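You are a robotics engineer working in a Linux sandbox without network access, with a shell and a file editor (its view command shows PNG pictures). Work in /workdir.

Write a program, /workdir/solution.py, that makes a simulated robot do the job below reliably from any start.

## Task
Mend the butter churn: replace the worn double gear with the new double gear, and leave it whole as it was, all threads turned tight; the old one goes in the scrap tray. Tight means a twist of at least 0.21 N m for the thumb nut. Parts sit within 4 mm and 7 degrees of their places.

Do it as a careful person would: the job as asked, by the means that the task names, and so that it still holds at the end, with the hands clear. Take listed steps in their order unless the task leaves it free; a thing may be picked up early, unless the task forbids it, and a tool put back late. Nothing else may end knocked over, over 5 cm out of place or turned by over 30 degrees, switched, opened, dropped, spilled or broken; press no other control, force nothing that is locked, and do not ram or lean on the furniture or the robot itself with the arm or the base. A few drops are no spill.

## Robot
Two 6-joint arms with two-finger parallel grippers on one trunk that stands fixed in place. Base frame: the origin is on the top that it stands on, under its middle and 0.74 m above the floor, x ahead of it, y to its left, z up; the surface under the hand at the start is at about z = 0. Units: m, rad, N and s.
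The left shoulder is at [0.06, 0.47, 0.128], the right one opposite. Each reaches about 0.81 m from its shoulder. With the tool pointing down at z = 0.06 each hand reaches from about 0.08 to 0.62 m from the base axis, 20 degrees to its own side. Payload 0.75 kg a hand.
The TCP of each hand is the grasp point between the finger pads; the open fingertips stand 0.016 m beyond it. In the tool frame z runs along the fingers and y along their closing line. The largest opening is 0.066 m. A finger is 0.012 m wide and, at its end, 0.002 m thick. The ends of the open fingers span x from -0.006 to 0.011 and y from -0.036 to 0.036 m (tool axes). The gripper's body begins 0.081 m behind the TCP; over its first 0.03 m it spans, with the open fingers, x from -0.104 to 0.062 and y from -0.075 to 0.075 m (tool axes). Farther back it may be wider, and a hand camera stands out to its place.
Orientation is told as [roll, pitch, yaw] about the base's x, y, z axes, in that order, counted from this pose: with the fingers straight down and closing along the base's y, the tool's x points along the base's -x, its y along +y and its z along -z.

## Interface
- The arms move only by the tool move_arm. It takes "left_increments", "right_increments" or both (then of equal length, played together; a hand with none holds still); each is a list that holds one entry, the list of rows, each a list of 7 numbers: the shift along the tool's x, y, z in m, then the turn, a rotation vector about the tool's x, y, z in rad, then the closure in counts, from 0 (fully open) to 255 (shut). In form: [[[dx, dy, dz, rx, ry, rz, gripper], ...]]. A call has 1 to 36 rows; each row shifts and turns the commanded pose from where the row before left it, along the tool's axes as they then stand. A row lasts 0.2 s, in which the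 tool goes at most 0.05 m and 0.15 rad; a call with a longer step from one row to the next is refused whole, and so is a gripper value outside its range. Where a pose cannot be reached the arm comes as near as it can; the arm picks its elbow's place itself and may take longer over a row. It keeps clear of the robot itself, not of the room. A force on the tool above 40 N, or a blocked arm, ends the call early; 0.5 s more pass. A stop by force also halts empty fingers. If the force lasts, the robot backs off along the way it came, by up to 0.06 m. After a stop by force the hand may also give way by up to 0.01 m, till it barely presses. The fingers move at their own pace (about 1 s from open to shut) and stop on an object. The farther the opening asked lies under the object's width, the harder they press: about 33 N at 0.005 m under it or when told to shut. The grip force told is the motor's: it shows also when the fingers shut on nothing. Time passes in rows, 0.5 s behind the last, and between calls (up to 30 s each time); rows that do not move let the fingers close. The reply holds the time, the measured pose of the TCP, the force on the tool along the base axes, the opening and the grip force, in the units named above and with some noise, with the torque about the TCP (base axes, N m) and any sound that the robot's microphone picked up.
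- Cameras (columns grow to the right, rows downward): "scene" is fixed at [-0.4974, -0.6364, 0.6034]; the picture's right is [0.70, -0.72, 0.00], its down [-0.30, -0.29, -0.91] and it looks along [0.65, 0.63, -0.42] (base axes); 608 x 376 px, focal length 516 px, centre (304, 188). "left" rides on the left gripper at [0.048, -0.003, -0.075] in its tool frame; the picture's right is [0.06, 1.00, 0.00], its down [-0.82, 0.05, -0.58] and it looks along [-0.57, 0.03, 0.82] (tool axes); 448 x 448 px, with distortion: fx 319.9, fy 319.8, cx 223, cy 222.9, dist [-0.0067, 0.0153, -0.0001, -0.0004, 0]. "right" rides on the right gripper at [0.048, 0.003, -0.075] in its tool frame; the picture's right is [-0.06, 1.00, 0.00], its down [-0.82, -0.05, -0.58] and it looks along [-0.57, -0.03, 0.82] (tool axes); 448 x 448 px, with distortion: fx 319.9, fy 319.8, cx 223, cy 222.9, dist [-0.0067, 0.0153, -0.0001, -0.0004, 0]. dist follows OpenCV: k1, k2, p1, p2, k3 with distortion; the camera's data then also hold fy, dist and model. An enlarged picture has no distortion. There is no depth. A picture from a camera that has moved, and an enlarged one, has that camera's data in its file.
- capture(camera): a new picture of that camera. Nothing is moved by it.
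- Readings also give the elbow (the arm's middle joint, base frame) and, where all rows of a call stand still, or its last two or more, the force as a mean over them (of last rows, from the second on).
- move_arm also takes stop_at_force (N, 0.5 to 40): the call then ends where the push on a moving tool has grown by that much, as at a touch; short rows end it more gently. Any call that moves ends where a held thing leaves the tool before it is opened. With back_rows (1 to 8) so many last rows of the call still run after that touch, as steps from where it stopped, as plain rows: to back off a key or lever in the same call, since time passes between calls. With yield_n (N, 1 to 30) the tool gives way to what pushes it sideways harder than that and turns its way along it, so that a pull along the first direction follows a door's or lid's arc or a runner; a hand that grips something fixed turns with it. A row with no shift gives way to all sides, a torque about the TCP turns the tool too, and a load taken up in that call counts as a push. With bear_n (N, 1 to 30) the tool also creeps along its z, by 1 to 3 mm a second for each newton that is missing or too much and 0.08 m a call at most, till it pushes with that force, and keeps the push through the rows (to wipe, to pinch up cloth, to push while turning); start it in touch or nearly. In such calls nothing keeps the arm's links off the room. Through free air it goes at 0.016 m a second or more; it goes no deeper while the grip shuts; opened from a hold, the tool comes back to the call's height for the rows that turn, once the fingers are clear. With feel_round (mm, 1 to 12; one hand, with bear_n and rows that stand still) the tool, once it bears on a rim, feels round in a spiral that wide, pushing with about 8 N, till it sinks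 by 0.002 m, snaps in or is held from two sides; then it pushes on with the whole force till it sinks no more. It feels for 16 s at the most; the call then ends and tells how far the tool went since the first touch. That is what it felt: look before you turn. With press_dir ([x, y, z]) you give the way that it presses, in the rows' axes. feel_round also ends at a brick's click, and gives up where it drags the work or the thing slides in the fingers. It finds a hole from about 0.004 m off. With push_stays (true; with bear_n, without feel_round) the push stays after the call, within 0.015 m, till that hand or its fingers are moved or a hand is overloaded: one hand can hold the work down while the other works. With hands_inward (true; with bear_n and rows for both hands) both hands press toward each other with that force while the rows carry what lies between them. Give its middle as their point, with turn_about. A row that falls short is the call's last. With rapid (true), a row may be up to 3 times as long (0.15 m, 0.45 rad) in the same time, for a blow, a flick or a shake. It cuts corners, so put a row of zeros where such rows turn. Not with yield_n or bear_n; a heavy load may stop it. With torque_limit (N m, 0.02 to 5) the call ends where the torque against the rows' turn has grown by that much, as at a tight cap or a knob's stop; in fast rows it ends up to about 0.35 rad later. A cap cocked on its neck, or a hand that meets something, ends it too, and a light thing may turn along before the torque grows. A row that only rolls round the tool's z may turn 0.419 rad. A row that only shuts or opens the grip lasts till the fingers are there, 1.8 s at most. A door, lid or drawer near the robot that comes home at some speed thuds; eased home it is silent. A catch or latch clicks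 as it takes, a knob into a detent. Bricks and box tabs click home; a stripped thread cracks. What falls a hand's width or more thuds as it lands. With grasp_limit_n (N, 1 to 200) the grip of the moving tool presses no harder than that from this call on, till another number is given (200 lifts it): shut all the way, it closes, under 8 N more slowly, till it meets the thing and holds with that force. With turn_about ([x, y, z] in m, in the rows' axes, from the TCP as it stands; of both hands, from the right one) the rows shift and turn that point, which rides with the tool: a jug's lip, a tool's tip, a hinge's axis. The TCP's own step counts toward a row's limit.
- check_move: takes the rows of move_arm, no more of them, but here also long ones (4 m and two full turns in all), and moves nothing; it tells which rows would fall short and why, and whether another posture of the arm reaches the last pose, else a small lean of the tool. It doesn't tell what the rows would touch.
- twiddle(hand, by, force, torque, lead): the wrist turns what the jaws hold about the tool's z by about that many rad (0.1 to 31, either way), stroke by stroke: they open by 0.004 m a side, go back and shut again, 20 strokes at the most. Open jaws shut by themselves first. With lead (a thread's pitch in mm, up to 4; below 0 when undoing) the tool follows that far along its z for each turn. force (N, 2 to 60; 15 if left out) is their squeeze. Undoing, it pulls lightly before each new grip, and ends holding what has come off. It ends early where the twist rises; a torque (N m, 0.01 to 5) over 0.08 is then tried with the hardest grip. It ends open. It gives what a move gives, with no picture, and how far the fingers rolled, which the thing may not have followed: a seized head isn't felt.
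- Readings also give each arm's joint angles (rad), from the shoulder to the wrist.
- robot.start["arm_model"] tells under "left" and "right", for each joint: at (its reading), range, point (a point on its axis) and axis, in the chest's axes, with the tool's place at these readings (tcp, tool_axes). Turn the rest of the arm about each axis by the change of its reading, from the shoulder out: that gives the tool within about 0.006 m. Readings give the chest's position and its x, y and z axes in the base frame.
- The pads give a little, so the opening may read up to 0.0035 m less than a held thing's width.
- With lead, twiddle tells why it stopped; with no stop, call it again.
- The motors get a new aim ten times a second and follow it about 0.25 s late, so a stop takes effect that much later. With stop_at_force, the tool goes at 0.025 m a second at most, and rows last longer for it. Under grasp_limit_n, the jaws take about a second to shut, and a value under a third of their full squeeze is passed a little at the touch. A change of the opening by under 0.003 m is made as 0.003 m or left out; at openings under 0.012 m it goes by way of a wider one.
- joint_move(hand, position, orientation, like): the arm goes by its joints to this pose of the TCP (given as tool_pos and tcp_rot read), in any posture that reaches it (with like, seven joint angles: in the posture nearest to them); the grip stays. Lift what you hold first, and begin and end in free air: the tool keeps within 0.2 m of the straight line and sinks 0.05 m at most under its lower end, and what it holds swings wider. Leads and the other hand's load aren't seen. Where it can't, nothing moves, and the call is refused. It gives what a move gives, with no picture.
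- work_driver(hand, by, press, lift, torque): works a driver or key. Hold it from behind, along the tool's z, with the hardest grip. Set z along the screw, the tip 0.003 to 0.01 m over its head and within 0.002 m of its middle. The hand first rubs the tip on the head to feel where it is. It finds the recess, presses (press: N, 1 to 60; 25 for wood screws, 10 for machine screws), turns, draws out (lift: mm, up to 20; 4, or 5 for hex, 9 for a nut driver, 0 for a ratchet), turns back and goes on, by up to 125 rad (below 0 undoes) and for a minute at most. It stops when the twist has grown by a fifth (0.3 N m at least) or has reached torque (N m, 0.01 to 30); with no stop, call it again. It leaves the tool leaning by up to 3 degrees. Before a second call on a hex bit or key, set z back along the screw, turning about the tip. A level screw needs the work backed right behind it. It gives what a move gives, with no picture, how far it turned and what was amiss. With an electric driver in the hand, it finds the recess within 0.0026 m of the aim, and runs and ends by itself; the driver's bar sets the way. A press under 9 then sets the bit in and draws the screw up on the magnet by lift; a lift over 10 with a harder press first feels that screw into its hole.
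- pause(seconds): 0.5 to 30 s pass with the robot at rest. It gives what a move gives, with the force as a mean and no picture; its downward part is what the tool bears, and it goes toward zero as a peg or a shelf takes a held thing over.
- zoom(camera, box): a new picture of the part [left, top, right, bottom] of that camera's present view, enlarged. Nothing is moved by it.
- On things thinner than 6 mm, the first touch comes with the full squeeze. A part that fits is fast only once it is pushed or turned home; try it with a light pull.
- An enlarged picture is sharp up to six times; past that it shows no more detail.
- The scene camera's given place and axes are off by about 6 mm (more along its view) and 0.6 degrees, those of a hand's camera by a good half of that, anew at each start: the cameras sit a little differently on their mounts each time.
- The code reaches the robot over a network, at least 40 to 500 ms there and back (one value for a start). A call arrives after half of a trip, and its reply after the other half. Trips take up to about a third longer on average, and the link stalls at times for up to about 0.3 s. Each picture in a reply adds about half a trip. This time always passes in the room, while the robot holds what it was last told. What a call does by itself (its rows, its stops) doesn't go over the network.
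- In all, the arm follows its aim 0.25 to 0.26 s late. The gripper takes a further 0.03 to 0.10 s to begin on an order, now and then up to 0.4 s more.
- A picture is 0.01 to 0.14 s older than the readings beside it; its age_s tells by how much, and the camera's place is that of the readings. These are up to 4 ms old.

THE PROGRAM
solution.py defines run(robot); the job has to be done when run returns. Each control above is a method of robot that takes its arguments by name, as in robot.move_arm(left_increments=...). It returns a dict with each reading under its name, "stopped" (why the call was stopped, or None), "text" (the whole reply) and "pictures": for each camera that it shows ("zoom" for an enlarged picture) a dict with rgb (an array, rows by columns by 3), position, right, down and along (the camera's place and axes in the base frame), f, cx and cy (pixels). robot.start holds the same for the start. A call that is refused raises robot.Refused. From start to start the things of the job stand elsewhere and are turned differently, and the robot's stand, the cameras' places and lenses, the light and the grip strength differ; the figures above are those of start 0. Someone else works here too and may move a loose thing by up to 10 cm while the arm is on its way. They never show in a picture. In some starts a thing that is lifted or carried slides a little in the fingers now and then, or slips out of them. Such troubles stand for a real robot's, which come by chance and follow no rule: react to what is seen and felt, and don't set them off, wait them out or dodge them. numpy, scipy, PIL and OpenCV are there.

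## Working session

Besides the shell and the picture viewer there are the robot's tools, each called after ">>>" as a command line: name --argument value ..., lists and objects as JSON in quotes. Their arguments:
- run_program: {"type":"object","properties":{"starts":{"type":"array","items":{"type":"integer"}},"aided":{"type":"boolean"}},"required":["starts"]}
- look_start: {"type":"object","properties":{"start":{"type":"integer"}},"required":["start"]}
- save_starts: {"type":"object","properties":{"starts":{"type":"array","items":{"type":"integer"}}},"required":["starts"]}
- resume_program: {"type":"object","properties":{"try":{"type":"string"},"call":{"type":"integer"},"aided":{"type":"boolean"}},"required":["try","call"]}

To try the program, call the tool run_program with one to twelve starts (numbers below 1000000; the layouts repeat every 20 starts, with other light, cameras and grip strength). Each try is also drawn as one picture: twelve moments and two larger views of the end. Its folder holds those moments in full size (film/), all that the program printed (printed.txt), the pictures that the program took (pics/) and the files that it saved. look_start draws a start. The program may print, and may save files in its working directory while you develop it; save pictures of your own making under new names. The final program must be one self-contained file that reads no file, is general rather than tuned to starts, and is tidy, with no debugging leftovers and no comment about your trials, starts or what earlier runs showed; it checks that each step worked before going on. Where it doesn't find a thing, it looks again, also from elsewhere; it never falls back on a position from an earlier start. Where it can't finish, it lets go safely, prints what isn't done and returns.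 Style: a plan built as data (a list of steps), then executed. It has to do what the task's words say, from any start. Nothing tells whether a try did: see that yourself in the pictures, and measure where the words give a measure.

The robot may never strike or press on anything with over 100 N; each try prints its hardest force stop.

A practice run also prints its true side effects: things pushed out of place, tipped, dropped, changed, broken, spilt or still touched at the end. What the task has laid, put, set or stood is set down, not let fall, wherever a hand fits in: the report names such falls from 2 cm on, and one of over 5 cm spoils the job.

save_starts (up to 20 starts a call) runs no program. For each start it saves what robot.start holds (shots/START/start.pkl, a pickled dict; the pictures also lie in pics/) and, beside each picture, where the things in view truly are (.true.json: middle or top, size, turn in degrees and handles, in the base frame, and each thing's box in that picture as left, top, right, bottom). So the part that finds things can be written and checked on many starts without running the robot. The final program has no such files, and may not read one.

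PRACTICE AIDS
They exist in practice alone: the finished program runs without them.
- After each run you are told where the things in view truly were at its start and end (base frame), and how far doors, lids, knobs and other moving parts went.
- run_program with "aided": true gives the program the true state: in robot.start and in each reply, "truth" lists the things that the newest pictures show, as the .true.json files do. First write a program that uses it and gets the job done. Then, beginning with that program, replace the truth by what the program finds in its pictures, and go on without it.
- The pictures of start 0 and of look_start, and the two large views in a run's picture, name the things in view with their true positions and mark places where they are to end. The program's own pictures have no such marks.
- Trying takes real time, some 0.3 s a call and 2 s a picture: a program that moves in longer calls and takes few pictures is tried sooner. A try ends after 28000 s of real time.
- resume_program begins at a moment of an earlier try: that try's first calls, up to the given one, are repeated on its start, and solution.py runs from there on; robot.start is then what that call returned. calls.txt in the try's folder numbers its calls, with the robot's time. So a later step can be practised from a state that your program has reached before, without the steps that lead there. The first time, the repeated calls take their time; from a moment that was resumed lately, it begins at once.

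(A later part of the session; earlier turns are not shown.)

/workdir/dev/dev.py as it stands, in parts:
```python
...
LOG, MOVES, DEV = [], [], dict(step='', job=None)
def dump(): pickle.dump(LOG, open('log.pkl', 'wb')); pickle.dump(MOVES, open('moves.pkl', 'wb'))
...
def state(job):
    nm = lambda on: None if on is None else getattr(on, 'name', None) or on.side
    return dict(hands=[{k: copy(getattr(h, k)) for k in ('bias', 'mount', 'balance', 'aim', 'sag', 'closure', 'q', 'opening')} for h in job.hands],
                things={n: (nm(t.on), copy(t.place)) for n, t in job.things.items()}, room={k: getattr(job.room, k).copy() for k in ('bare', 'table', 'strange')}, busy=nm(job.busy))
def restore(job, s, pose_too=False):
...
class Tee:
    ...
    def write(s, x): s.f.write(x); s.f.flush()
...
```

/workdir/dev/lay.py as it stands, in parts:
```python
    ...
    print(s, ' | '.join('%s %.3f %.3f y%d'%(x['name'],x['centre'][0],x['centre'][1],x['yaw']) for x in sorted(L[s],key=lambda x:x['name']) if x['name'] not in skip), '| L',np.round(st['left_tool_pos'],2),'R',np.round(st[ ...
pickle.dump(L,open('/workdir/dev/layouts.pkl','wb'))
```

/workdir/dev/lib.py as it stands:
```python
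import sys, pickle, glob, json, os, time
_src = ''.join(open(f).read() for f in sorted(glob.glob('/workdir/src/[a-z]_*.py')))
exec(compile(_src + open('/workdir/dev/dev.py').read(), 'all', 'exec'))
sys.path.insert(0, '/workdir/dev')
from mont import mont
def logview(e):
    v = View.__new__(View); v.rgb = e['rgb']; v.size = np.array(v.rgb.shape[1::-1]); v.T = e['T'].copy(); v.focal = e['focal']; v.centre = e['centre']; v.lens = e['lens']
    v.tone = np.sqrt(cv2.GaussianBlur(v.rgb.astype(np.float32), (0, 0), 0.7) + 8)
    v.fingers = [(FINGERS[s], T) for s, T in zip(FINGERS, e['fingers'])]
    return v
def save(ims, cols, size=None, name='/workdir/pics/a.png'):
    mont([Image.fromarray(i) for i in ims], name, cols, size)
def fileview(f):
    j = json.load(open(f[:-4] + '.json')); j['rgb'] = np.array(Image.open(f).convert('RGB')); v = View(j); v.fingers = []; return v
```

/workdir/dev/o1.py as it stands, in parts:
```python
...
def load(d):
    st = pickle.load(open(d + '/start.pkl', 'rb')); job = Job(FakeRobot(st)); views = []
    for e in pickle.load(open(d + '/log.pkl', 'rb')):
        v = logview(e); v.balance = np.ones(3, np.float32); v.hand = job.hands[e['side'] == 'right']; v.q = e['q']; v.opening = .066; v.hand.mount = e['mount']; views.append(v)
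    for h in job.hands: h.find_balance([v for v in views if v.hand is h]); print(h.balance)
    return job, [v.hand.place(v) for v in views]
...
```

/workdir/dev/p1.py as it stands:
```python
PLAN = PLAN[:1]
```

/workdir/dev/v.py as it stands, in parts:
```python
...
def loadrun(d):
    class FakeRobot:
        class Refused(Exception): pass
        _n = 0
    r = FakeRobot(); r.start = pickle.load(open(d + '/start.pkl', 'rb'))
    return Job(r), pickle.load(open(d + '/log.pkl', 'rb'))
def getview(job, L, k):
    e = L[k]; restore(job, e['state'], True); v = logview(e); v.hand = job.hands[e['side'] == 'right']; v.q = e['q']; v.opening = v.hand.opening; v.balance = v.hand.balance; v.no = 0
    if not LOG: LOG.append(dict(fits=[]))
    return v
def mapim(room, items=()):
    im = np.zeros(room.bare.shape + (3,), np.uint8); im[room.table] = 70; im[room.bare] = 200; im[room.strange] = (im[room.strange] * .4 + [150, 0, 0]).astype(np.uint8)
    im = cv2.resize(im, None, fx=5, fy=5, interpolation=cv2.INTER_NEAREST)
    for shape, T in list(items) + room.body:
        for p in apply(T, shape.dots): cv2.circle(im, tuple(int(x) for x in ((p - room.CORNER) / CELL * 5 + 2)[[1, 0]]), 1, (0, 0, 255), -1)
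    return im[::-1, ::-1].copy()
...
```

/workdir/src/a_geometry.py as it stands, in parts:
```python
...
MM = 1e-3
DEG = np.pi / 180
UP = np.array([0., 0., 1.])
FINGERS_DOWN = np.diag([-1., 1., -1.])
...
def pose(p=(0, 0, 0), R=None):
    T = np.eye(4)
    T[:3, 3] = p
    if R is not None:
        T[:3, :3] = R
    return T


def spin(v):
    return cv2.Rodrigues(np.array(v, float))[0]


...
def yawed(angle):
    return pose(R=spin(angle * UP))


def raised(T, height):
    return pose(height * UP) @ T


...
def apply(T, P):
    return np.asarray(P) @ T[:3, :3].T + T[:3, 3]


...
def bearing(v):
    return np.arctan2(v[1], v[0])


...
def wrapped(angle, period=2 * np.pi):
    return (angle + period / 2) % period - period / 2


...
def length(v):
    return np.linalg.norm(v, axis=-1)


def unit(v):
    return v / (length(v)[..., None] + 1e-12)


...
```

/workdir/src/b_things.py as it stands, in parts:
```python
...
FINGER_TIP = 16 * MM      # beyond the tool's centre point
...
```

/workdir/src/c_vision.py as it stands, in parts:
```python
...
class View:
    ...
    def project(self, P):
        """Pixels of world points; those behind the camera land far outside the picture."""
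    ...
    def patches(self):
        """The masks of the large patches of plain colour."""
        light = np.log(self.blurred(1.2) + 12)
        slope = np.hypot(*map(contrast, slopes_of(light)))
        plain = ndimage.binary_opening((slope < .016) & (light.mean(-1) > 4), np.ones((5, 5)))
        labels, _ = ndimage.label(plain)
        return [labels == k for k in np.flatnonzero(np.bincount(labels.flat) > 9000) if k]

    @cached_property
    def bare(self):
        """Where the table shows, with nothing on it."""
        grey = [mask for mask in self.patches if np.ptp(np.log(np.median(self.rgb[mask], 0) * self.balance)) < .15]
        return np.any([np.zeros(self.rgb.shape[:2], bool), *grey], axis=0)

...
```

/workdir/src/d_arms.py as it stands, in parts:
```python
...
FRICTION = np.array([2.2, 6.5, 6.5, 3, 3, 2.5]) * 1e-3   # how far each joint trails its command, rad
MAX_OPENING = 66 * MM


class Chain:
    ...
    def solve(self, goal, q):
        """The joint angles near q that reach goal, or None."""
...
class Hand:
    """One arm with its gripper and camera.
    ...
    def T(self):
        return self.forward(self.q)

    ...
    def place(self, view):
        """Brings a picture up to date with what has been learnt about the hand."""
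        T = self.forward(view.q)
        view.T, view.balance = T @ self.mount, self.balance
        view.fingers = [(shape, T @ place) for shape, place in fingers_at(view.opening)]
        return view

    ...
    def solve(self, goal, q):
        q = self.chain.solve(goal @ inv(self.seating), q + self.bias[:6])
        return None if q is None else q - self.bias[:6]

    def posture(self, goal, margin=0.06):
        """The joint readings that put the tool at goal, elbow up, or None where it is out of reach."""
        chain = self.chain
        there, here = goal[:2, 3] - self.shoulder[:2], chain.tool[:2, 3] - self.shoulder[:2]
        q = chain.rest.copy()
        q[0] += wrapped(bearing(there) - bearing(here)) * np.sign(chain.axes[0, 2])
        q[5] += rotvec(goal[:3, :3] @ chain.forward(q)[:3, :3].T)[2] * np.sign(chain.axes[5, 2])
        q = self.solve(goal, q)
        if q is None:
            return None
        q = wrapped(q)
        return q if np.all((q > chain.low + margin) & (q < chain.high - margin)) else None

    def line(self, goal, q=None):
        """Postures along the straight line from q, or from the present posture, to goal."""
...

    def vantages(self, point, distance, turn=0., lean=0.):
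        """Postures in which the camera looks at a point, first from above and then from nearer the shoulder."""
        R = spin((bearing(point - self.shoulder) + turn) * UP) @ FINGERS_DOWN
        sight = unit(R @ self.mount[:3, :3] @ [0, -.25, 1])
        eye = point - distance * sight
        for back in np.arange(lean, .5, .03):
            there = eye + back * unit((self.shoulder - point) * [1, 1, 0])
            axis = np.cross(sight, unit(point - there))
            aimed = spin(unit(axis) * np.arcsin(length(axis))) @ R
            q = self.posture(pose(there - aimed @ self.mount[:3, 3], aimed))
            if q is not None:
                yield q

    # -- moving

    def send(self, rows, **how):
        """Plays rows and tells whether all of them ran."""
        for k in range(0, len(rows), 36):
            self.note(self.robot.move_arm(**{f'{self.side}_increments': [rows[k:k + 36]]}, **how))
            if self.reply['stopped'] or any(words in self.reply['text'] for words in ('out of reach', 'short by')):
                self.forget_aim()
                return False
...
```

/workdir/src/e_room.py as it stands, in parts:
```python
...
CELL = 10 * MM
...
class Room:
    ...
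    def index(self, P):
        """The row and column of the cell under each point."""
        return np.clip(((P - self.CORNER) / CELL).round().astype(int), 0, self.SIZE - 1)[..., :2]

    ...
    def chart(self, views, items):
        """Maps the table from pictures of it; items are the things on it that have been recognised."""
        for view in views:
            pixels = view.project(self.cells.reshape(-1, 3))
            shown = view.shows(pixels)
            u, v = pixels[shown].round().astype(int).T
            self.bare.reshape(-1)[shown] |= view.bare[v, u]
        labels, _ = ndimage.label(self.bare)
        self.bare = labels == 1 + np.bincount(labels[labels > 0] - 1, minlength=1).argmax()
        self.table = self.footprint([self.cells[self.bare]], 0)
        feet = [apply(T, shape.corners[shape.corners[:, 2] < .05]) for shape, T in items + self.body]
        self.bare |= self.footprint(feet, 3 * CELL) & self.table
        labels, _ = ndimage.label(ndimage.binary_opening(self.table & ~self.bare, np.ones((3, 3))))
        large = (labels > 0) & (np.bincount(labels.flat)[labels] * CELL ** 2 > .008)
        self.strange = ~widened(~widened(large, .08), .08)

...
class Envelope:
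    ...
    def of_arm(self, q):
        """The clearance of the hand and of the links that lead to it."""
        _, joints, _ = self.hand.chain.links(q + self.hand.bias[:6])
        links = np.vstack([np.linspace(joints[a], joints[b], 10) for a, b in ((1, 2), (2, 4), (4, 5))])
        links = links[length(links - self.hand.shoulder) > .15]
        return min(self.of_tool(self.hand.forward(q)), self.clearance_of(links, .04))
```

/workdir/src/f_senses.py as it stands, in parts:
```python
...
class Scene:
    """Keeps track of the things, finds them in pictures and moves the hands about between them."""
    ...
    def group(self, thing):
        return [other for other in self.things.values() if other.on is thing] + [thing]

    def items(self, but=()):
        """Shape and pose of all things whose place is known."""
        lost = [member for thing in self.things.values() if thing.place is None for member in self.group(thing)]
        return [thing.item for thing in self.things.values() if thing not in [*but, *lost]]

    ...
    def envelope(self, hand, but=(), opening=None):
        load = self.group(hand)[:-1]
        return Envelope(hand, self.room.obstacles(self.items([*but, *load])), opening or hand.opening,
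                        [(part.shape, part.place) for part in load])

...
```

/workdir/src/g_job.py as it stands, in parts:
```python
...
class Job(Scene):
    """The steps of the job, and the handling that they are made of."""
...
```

```bash
cd /workdir; python3 - <<'E'
p='src/d_arms.py'; s=open(p).read()
s=s.replace("""        q = wrapped(q)
        return q if np.all((q > chain.low + margin) & (q < chain.high - margin)) else None
""","""        q = wrapped(q)
        return q if q[1] > LEAN_BACK and np.all((q > chain.low + margin) & (q < chain.high - margin)) else None
""")
s=s.replace("""MAX_OPENING = 66 * MM
""","""MAX_OPENING = 66 * MM
LEAN_BACK = -.62   # the shoulder's limit, which keeps the elbow out of the unseen space behind it
""")
a=s.index("    def vantages("); b=s.index("    # -- moving")
s=s[:a]+'''    def vantages(self, point, distance, turn=0., lean=0.):
        """Postures in which the camera looks at a point, first as asked and then ever more otherwise.

        The hand is turned by turn, and the camera drawn back toward the shoulder by lean.
        """
        ways = product(np.arange(-.12, .5, .03), np.array([0, 40, -40, 80, -80]) * DEG)
        for back, extra in sorted(ways, key=lambda way: abs(way[0] - lean) + .15 * abs(way[1])):
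            R = spin((bearing(point - self.shoulder) + turn + extra) * UP) @ FINGERS_DOWN
            sight = unit(R @ self.mount[:3, :3] @ [0, -.25, 1])
            eye = point - distance * sight + back * unit((self.shoulder - point) * [1, 1, 0])
            axis = np.cross(sight, unit(point - eye))
            aimed = spin(unit(axis) * np.arcsin(length(axis))) @ R
            q = self.posture(pose(eye - aimed @ self.mount[:3, 3], aimed))
            if q is not None:
                yield q

'''+s[b:]
open(p,'w').write(s)
E
cat > dev/sim.py <<'E'
"""offline dry run of the plan after look_round, with ideal arms and blind trust"""
exec(open('/workdir/dev/v.py').read().split("if __name__")[0])
VERB=os.environ.get('V')
def dry(d):
    job,L=loadrun(d); DEV['job']=job
    restore(job,pickle.load(open(sorted(glob.glob(d+'/state_*'))[1],'rb')),True)
    out=[]; worst=[1,'']; cnt=[0,0]
    def follow(self,path,step=.035,touching=False,**how):
        cnt[0]+=1
        if not touching and 'stop_at_force' not in how and step>.02:
            env=job.envelope(self); c=min(env.of_arm(q) for q in path[:-3] or path)
            c0=min(env.of_arm(self.q),env.of_arm(path[-1]))
            if c<min(c0-.004,.012): out.append('[route %.0f<%.0f]'%(c*1e3,c0*1e3))
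        self.q=path[-1].copy()
        if touching: self.q=self.solve(raised(self.T,.009 if how['stop_at_force']==4 else .006),self.q)
        self.aim=self.q.copy(); return not touching
    def send(self,rows,**how):
        cnt[0]+=1
        if any(r[5] for r in rows): self.q=self.aim.copy()
        self.opening=MAX_OPENING*(1-self.closure/255)
        if self.closure==255: self.opening=min((p for p in job.things.values() if isinstance(p,Part)),key=lambda p:length(apply(p.T,(p.tips+FINGER_TIP)*UP)-self.T[:3,3])).width
        return 'torque_limit' not in how
    Hand.follow,Hand.send=follow,send
    def look(self): cnt[1]+=1
    Hand.look=look
    Scene.see=lambda self,view,thing: True
    def tighten(self,hand):
        for n in job.things.values():
            if 'nut' in n.name and n.on is job.churn: n.place=n.seat.copy()
        return True
    Job.tighten=tighten
    def close_on(self,hand,part):
        env=self.envelope(hand,[part,*(self.group(self.churn) if part.on is self.churn else ())],part.opening)
        out.append('%s%.0f'%(hand.side[0].upper(),env.of_arm(hand.q)*1e3)); _close(self,hand,part)
    Job.close_on=close_on
    def roll_range(self,hand):
        r=_rr(self,hand); out.append('roll %.1f'%(r[1]-r[0])); return r
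    Job.roll_range=roll_range
    ims=[]; line=[]
    for step in PLAN[1:]:
        t=time.time(); out.clear()
        try: getattr(job,step[0])(*step[1:])
        except Failed as e: out.append('FAIL '+str(e)); line.append(' '.join([step[-1]]+out)); break
        line.append(' '.join([step[-1]]+out)+(' (%.0fs)'%(time.time()-t) if time.time()-t>4 else ''))
        if step[0]=='scrap': ims.append(mapim(job.room,job.items()))
    print(d,cnt,' | '.join(line))
    return ims[0] if ims else mapim(job.room,job.items())
_close,_rr=Job.close_on,Job.roll_range
if __name__=='__main__':
    from multiprocessing import Pool
    ims=Pool(4).map(dry,sys.argv[1:])
    save([i[40:460,100:720] for i in ims],3,None,'/workdir/pics/b.png')
E
nproc; OMP_NUM_THREADS=1 python3 dev/sim.py runs/019_start5 runs/019_start8 runs/020_start4[0-9] runs/020_start51
```

```text
2
runs/019_start5 [146, 38] cap R25 | crank R25 | collar R25 | first nut roll 2.7 R25 (8s) | second nut roll 5.7 R25 | bridge R25 FAIL there is no room on the table for the bridge
runs/020_start46 [303, 87] cap R25 | crank R25 | collar R25 | first nut roll 5.7 R25 | second nut roll 3.0 R25 | bridge R25 | crank gear R25 | worn gear R25 L14 (4s) | new gear L25 R19 (4s) | crank gear R23 | bridge R19 | second nut R16 roll 3.1 | first nut R14 roll 5.7 | collar R17 | crank R23 | cap R16 | rest
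runs/020_start41 [266, 77] cap R25 | crank R25 | collar R25 | first nut roll 5.7 R25 | second nut roll 5.7 R25 | bridge R25 | crank gear R25 | worn gear R25 L11 | new gear R25 | crank gear R17 | bridge R25 | second nut R14 roll 5.7 | first nut R16 roll 5.7 | collar R25 | crank R20 | cap R18 | rest
runs/020_start42 [276, 80] cap R25 | crank R25 | collar R25 | first nut roll 5.7 R25 | second nut roll 5.7 R25 | bridge R25 | crank gear R25 | worn gear R25 L17 (4s) | new gear L25 R18 (4s) | crank gear R25 | bridge R24 | second nut R10 roll 5.7 | first nut R17 roll 5.7 | collar R20 | crank R17 | cap R22 | rest
runs/020_start47 [307, 88] cap R25 | crank R25 | collar R25 | first nut roll 2.7 R19 | second nut roll 5.7 R25 | bridge R25 | crank gear R25 | worn gear R25 L12 | new gear L25 R18 | crank gear R16 | bridge R18 | second nut R14 roll 5.7 | first nut R24 roll 2.7 | collar R17 | crank R23 | cap R17 | rest
runs/020_start40 [304, 87] cap R25 | crank R25 | collar R25 | first nut roll 2.4 R17 | second nut roll 5.7 R25 | bridge R25 | crank gear R25 [route -1<8] | worn gear [route 3<16] R25 L21 (4s) | new gear R25 | crank gear [route 3<17] R19 [route -1<13] | bridge R18 | second nut R11 roll 5.7 | first nut R19 roll 2.4 | collar R22 | crank R21 | cap R19 | rest
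runs/020_start44 [309, 88] cap R25 | crank R25 | collar R25 | first nut roll 2.3 R13 | second nut roll 5.7 R25 | bridge R25 | crank gear R25 | worn gear R25 L17 | new gear R25 | crank gear R19 | bridge R16 | second nut R13 roll 5.7 | first nut R11 [route 9<14] roll 2.3 | collar R19 | crank R16 | cap R24 | rest
runs/020_start49 [266, 77] cap R25 | crank R25 | collar R25 | first nut roll 5.7 R25 | second nut roll 5.7 R25 | bridge R25 | crank gear R25 | worn gear R25 L22 | new gear R23 | crank gear R19 | bridge R17 | second nut R20 roll 5.7 | first nut R18 roll 5.7 | collar R15 | crank R19 | cap R17 | rest
```

View /workdir/pics/b.png

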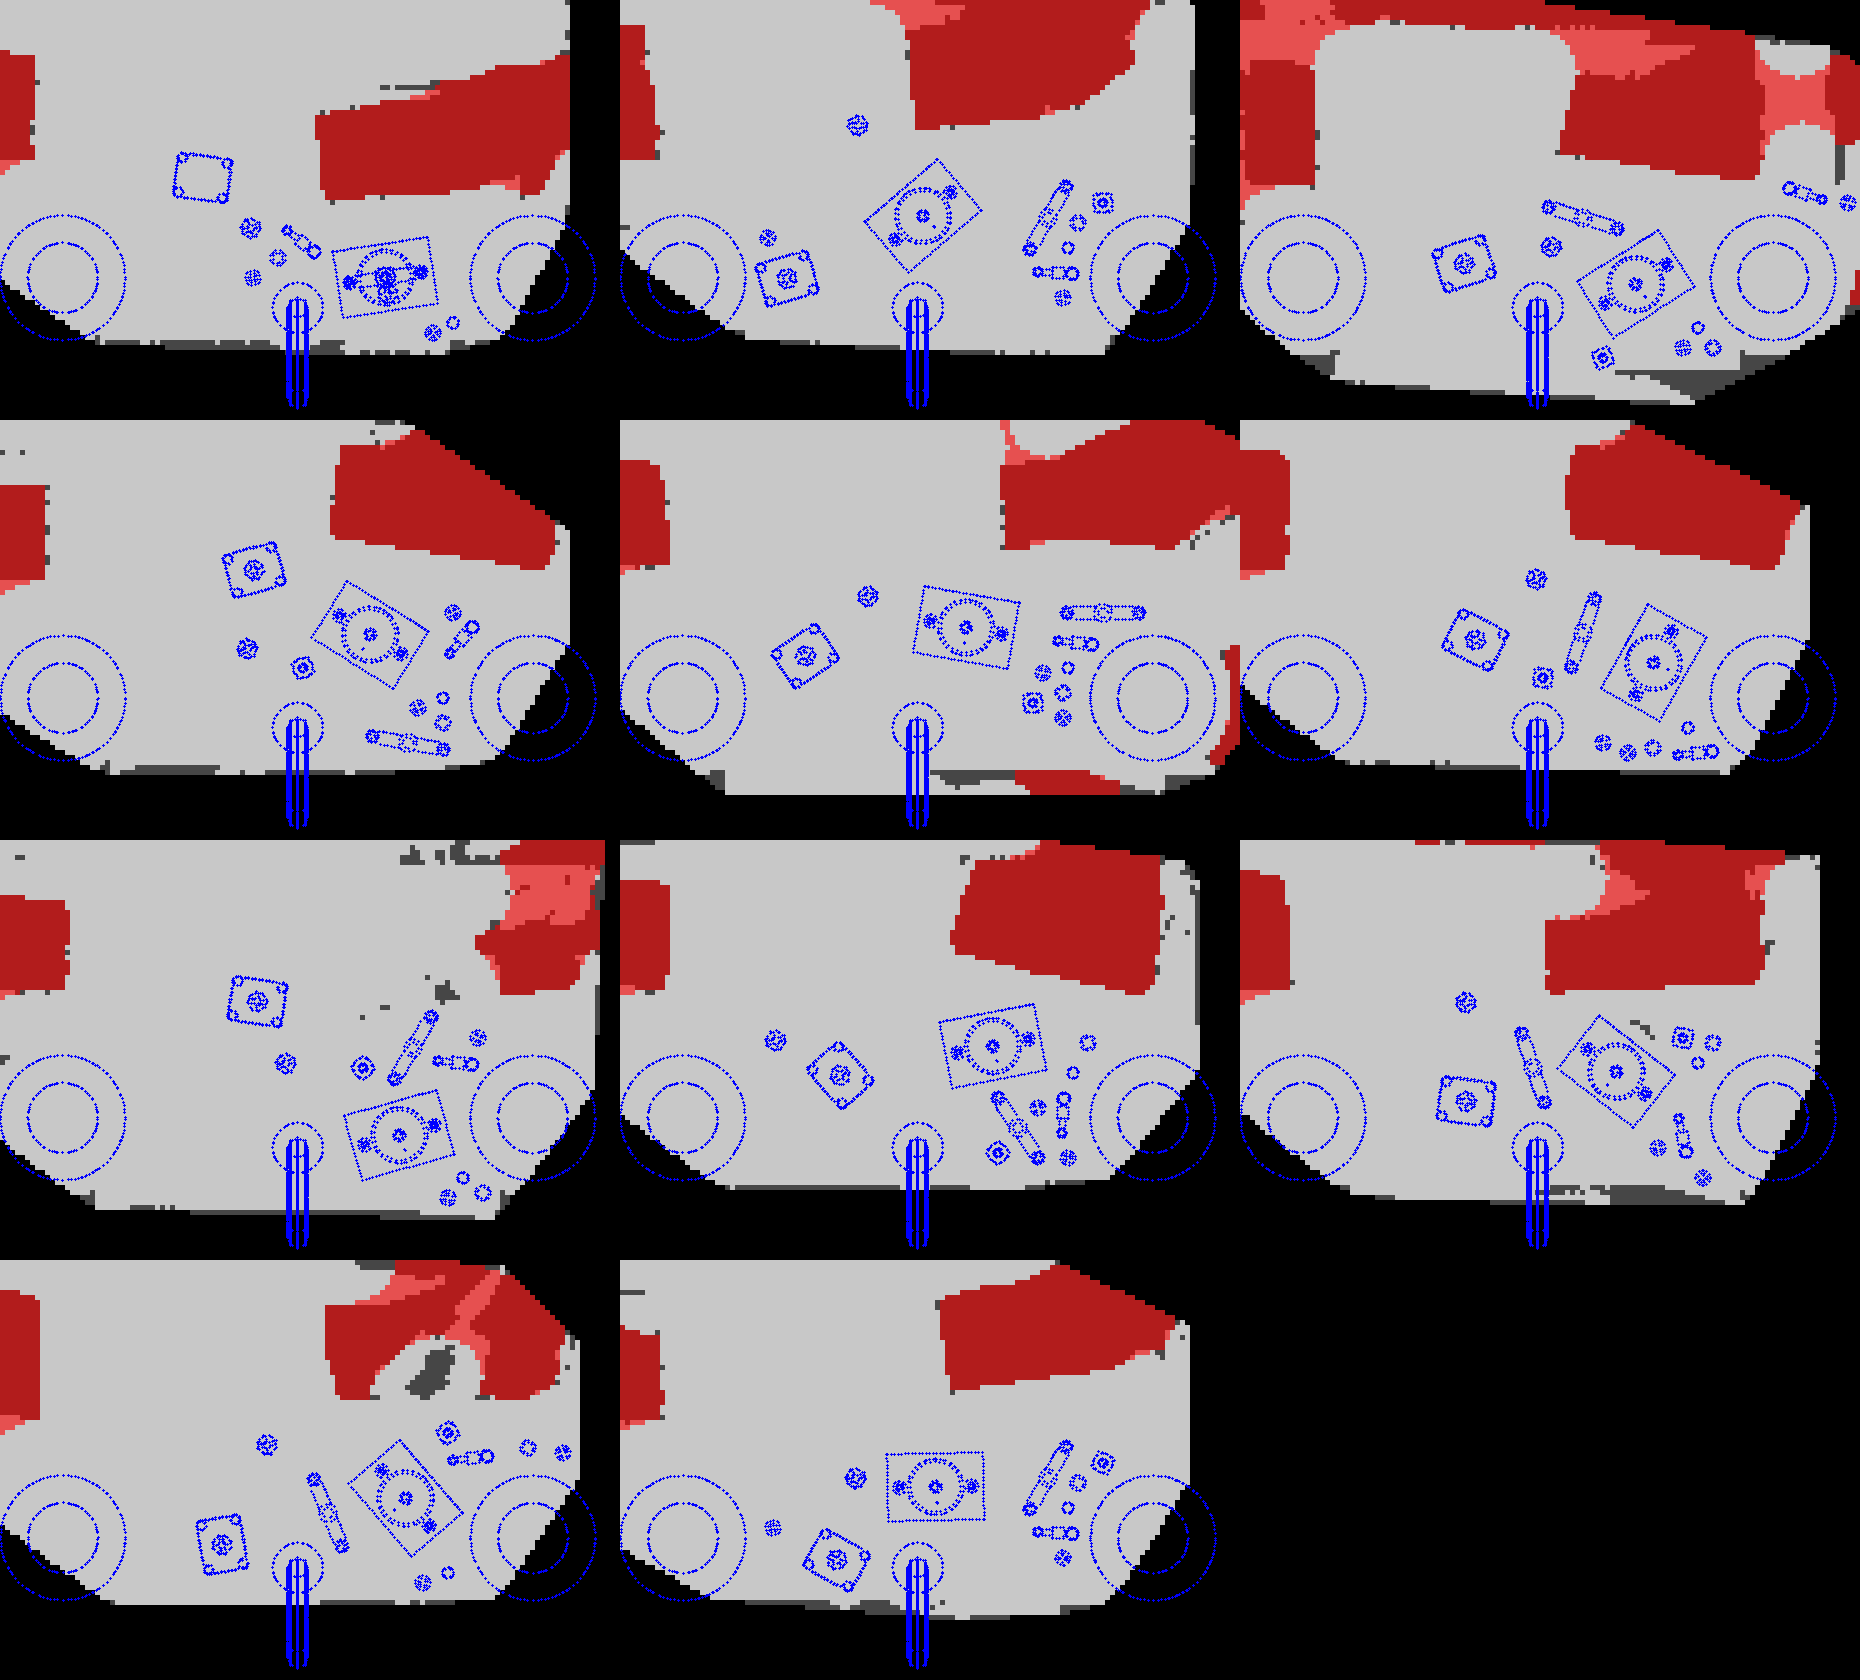

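```bash
cd /workdir; cat > dev/bare.py <<'E'
exec(open('/workdir/dev/v.py').read().split("if __name__")[0])
ims=[]
for a in sys.argv[1:]:
    r,ks=a.split(':'); job,L=loadrun('runs/'+r); last=L[-1]['state']
    for k in map(int,ks.split(',')):
        v=getview(job,L,k); v.balance=last['hands'][L[k]['side']=='right']['balance']
        im=v.rgb.copy(); e=v.bare&~ndimage.binary_erosion(v.bare,iterations=2); im[e]=(255,0,255); im[v.bare&(np.indices(v.bare.shape).sum(0)%16==0)]=(255,0,255)
        cv2.putText(im,r[-2:]+' %d'%k,(4,20),0,.7,(255,255,0),2); ims.append(im)
save(ims,6,320)
E
python3 dev/bare.py 020_start44:2,3,6,7,8,9 020_start49:2,3,6,7,8,9 020_start40:5,6,7,9,10,11 
```

```text
(no output)
```

View /workdir/pics/a.png

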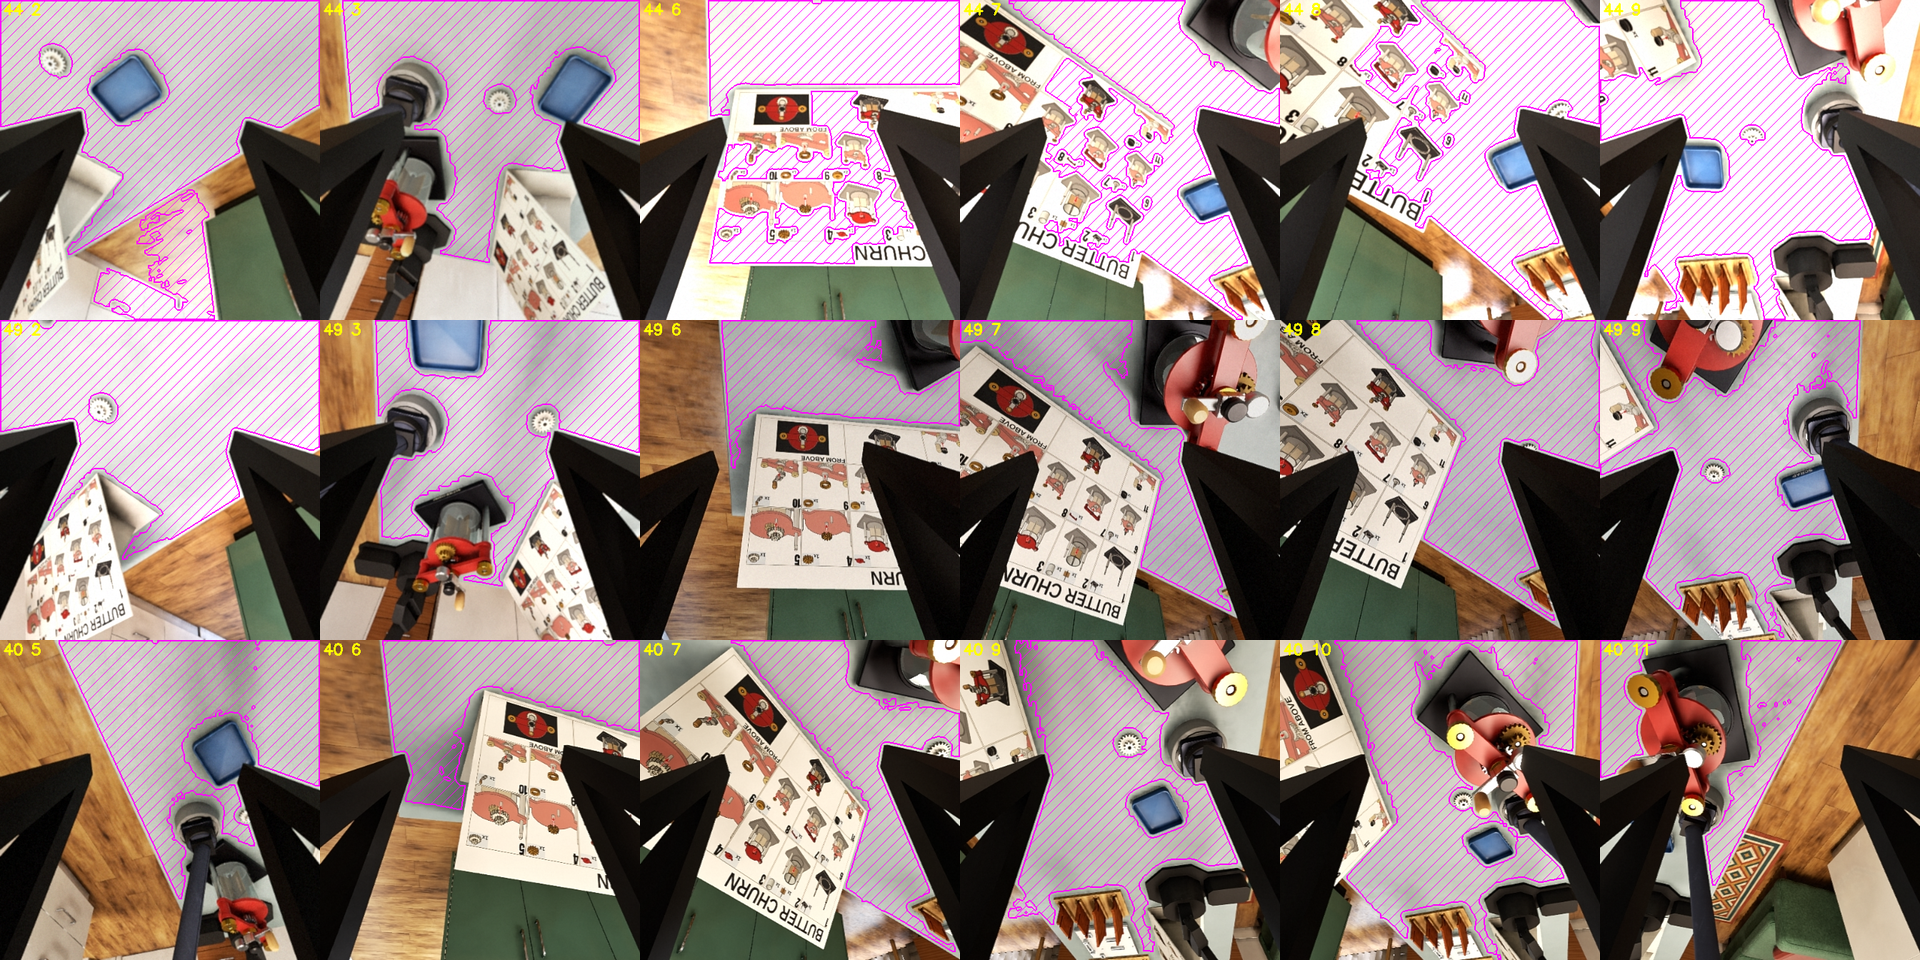

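```bash
cd /workdir; python3 - <<'E'
p='src/c_vision.py'; s=open(p).read()
s=s.replace("""        plain = ndimage.binary_opening((slope < .016) & (light.mean(-1) > 4), np.ones((5, 5)))
        labels, _ = ndimage.label(plain)
        return [labels == k for k in np.flatnonzero(np.bincount(labels.flat) > 9000) if k]
""","""        plain = ndimage.binary_closing((slope < .016) & (light.mean(-1) > 4), np.ones((2, 2)))
        labels, _ = ndimage.label(ndimage.distance_transform_edt(plain) > 11)
        cores = [labels == k for k in np.flatnonzero(np.bincount(labels.flat) > 4000) if k]
        return [plain & (ndimage.distance_transform_edt(~core) < 16) for core in cores]
""")
open(p,'w').write(s)
p='src/e_room.py'; s=open(p).read()
s=s.replace("""        for view in views:
            pixels = view.project(self.cells""","""        self.bare[:] = False
        for view in views:
            pixels = view.project(self.cells""")
open(p,'w').write(s)
E
cat > dev/rechart.py <<'E'
exec(open('/workdir/dev/v.py').read().split("if __name__")[0])
LL=pickle.load(open('/workdir/dev/layouts.pkl','rb'))
def rechart(d):
    job,L=loadrun(d); f=sorted(glob.glob(d+'/state_*'))[1]
    vs=[getview(job,L,k) for k in range(20)]
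    st=pickle.load(open(f,'rb')); restore(job,st,True)
    vs=[v.hand.place(v) for v in vs]; job.room.chart(vs,job.items())
    pickle.dump(state(job),open(f,'wb'))
    im=mapim(job.room,job.items())
    for x in LL[int(d.split('start')[1])%20]:
        if x['name']=='leaflet':
            P=apply(pose(x['centre'])@yawed(x['yaw']*DEG),np.array([[1,1,0],[1,-1,0],[-1,-1,0],[-1,1,0]])*x['size']/2)
            p=((P-job.room.CORNER)/CELL*5+2)[:,[1,0]]; p=np.array(im.shape[1::-1])-1-p
            cv2.polylines(im,[p.astype(np.int32)],True,(255,255,0),1)
    cv2.putText(im,d[-7:],(110,70),0,1,(0,255,0),2)
    return im[40:480,100:720]
if __name__=='__main__':
    from multiprocessing import Pool
    save(Pool(2).map(rechart,sys.argv[1:]),4,(465,330),'/workdir/pics/b.png')
E
cat dev/mont.py; OMP_NUM_THREADS=1 python3 dev/rechart.py runs/019_start5 runs/019_start8 runs/020_start*
```

```text
import sys
from PIL import Image, ImageDraw
def mont(files, out, cols=3, size=None, label=True):
    ims=[Image.open(f).convert('RGB') if isinstance(f,str) else f for f in files]
    if size: ims=[im.resize((size, int(size*im.size[1]/im.size[0])), Image.LANCZOS) for im in ims]
    W=max(i.size[0] for i in ims); H=max(i.size[1] for i in ims)
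    rows=(len(ims)+cols-1)//cols
    o=Image.new('RGB',(W*cols,H*rows))
    for k,im in enumerate(ims):
        o.paste(im,((k%cols)*W,(k//cols)*H))
        if label and isinstance(files[k],str): ImageDraw.Draw(o).text(((k%cols)*W+3,(k//cols)*H+3),files[k].split('/')[-1],fill=(0,255,0))
    o.save(out)
if __name__=='__main__':
    cols=int(sys.argv[1]); size=int(sys.argv[2])
    mont(sys.argv[3:], '/workdir/pics/a.png', cols, size or None)Traceback (most recent call last):
  File "/workdir/dev/rechart.py", line 19, in <module>
    save(Pool(2).map(rechart,sys.argv[1:]),4,(465,330),'/workdir/pics/b.png')
    ~~~~^^^^^^^^^^^^^^^^^^^^^^^^^^^^^^^^^^^^^^^^^^^^^^^^^^^^^^^^^^^^^^^^^^^^^
  File "<string>", line 12, in save
  File "/workdir/dev/mont.py", line 5, in mont
    if size: ims=[im.resize((size, int(size*im.size[1]/im.size[0])), Image.LANCZOS) for im in ims]
                                       ~~~~~~~~~~~~~~~^~~~~~~~~~~
TypeError: unsupported operand type(s) for /: 'tuple' and 'int'
```

```bash
cd /workdir; sed -i 's/(465,330)/465/' dev/rechart.py; OMP_NUM_THREADS=1 python3 dev/rechart.py runs/019_start5 runs/019_start8 runs/020_start*
```

```text
(no output)
```

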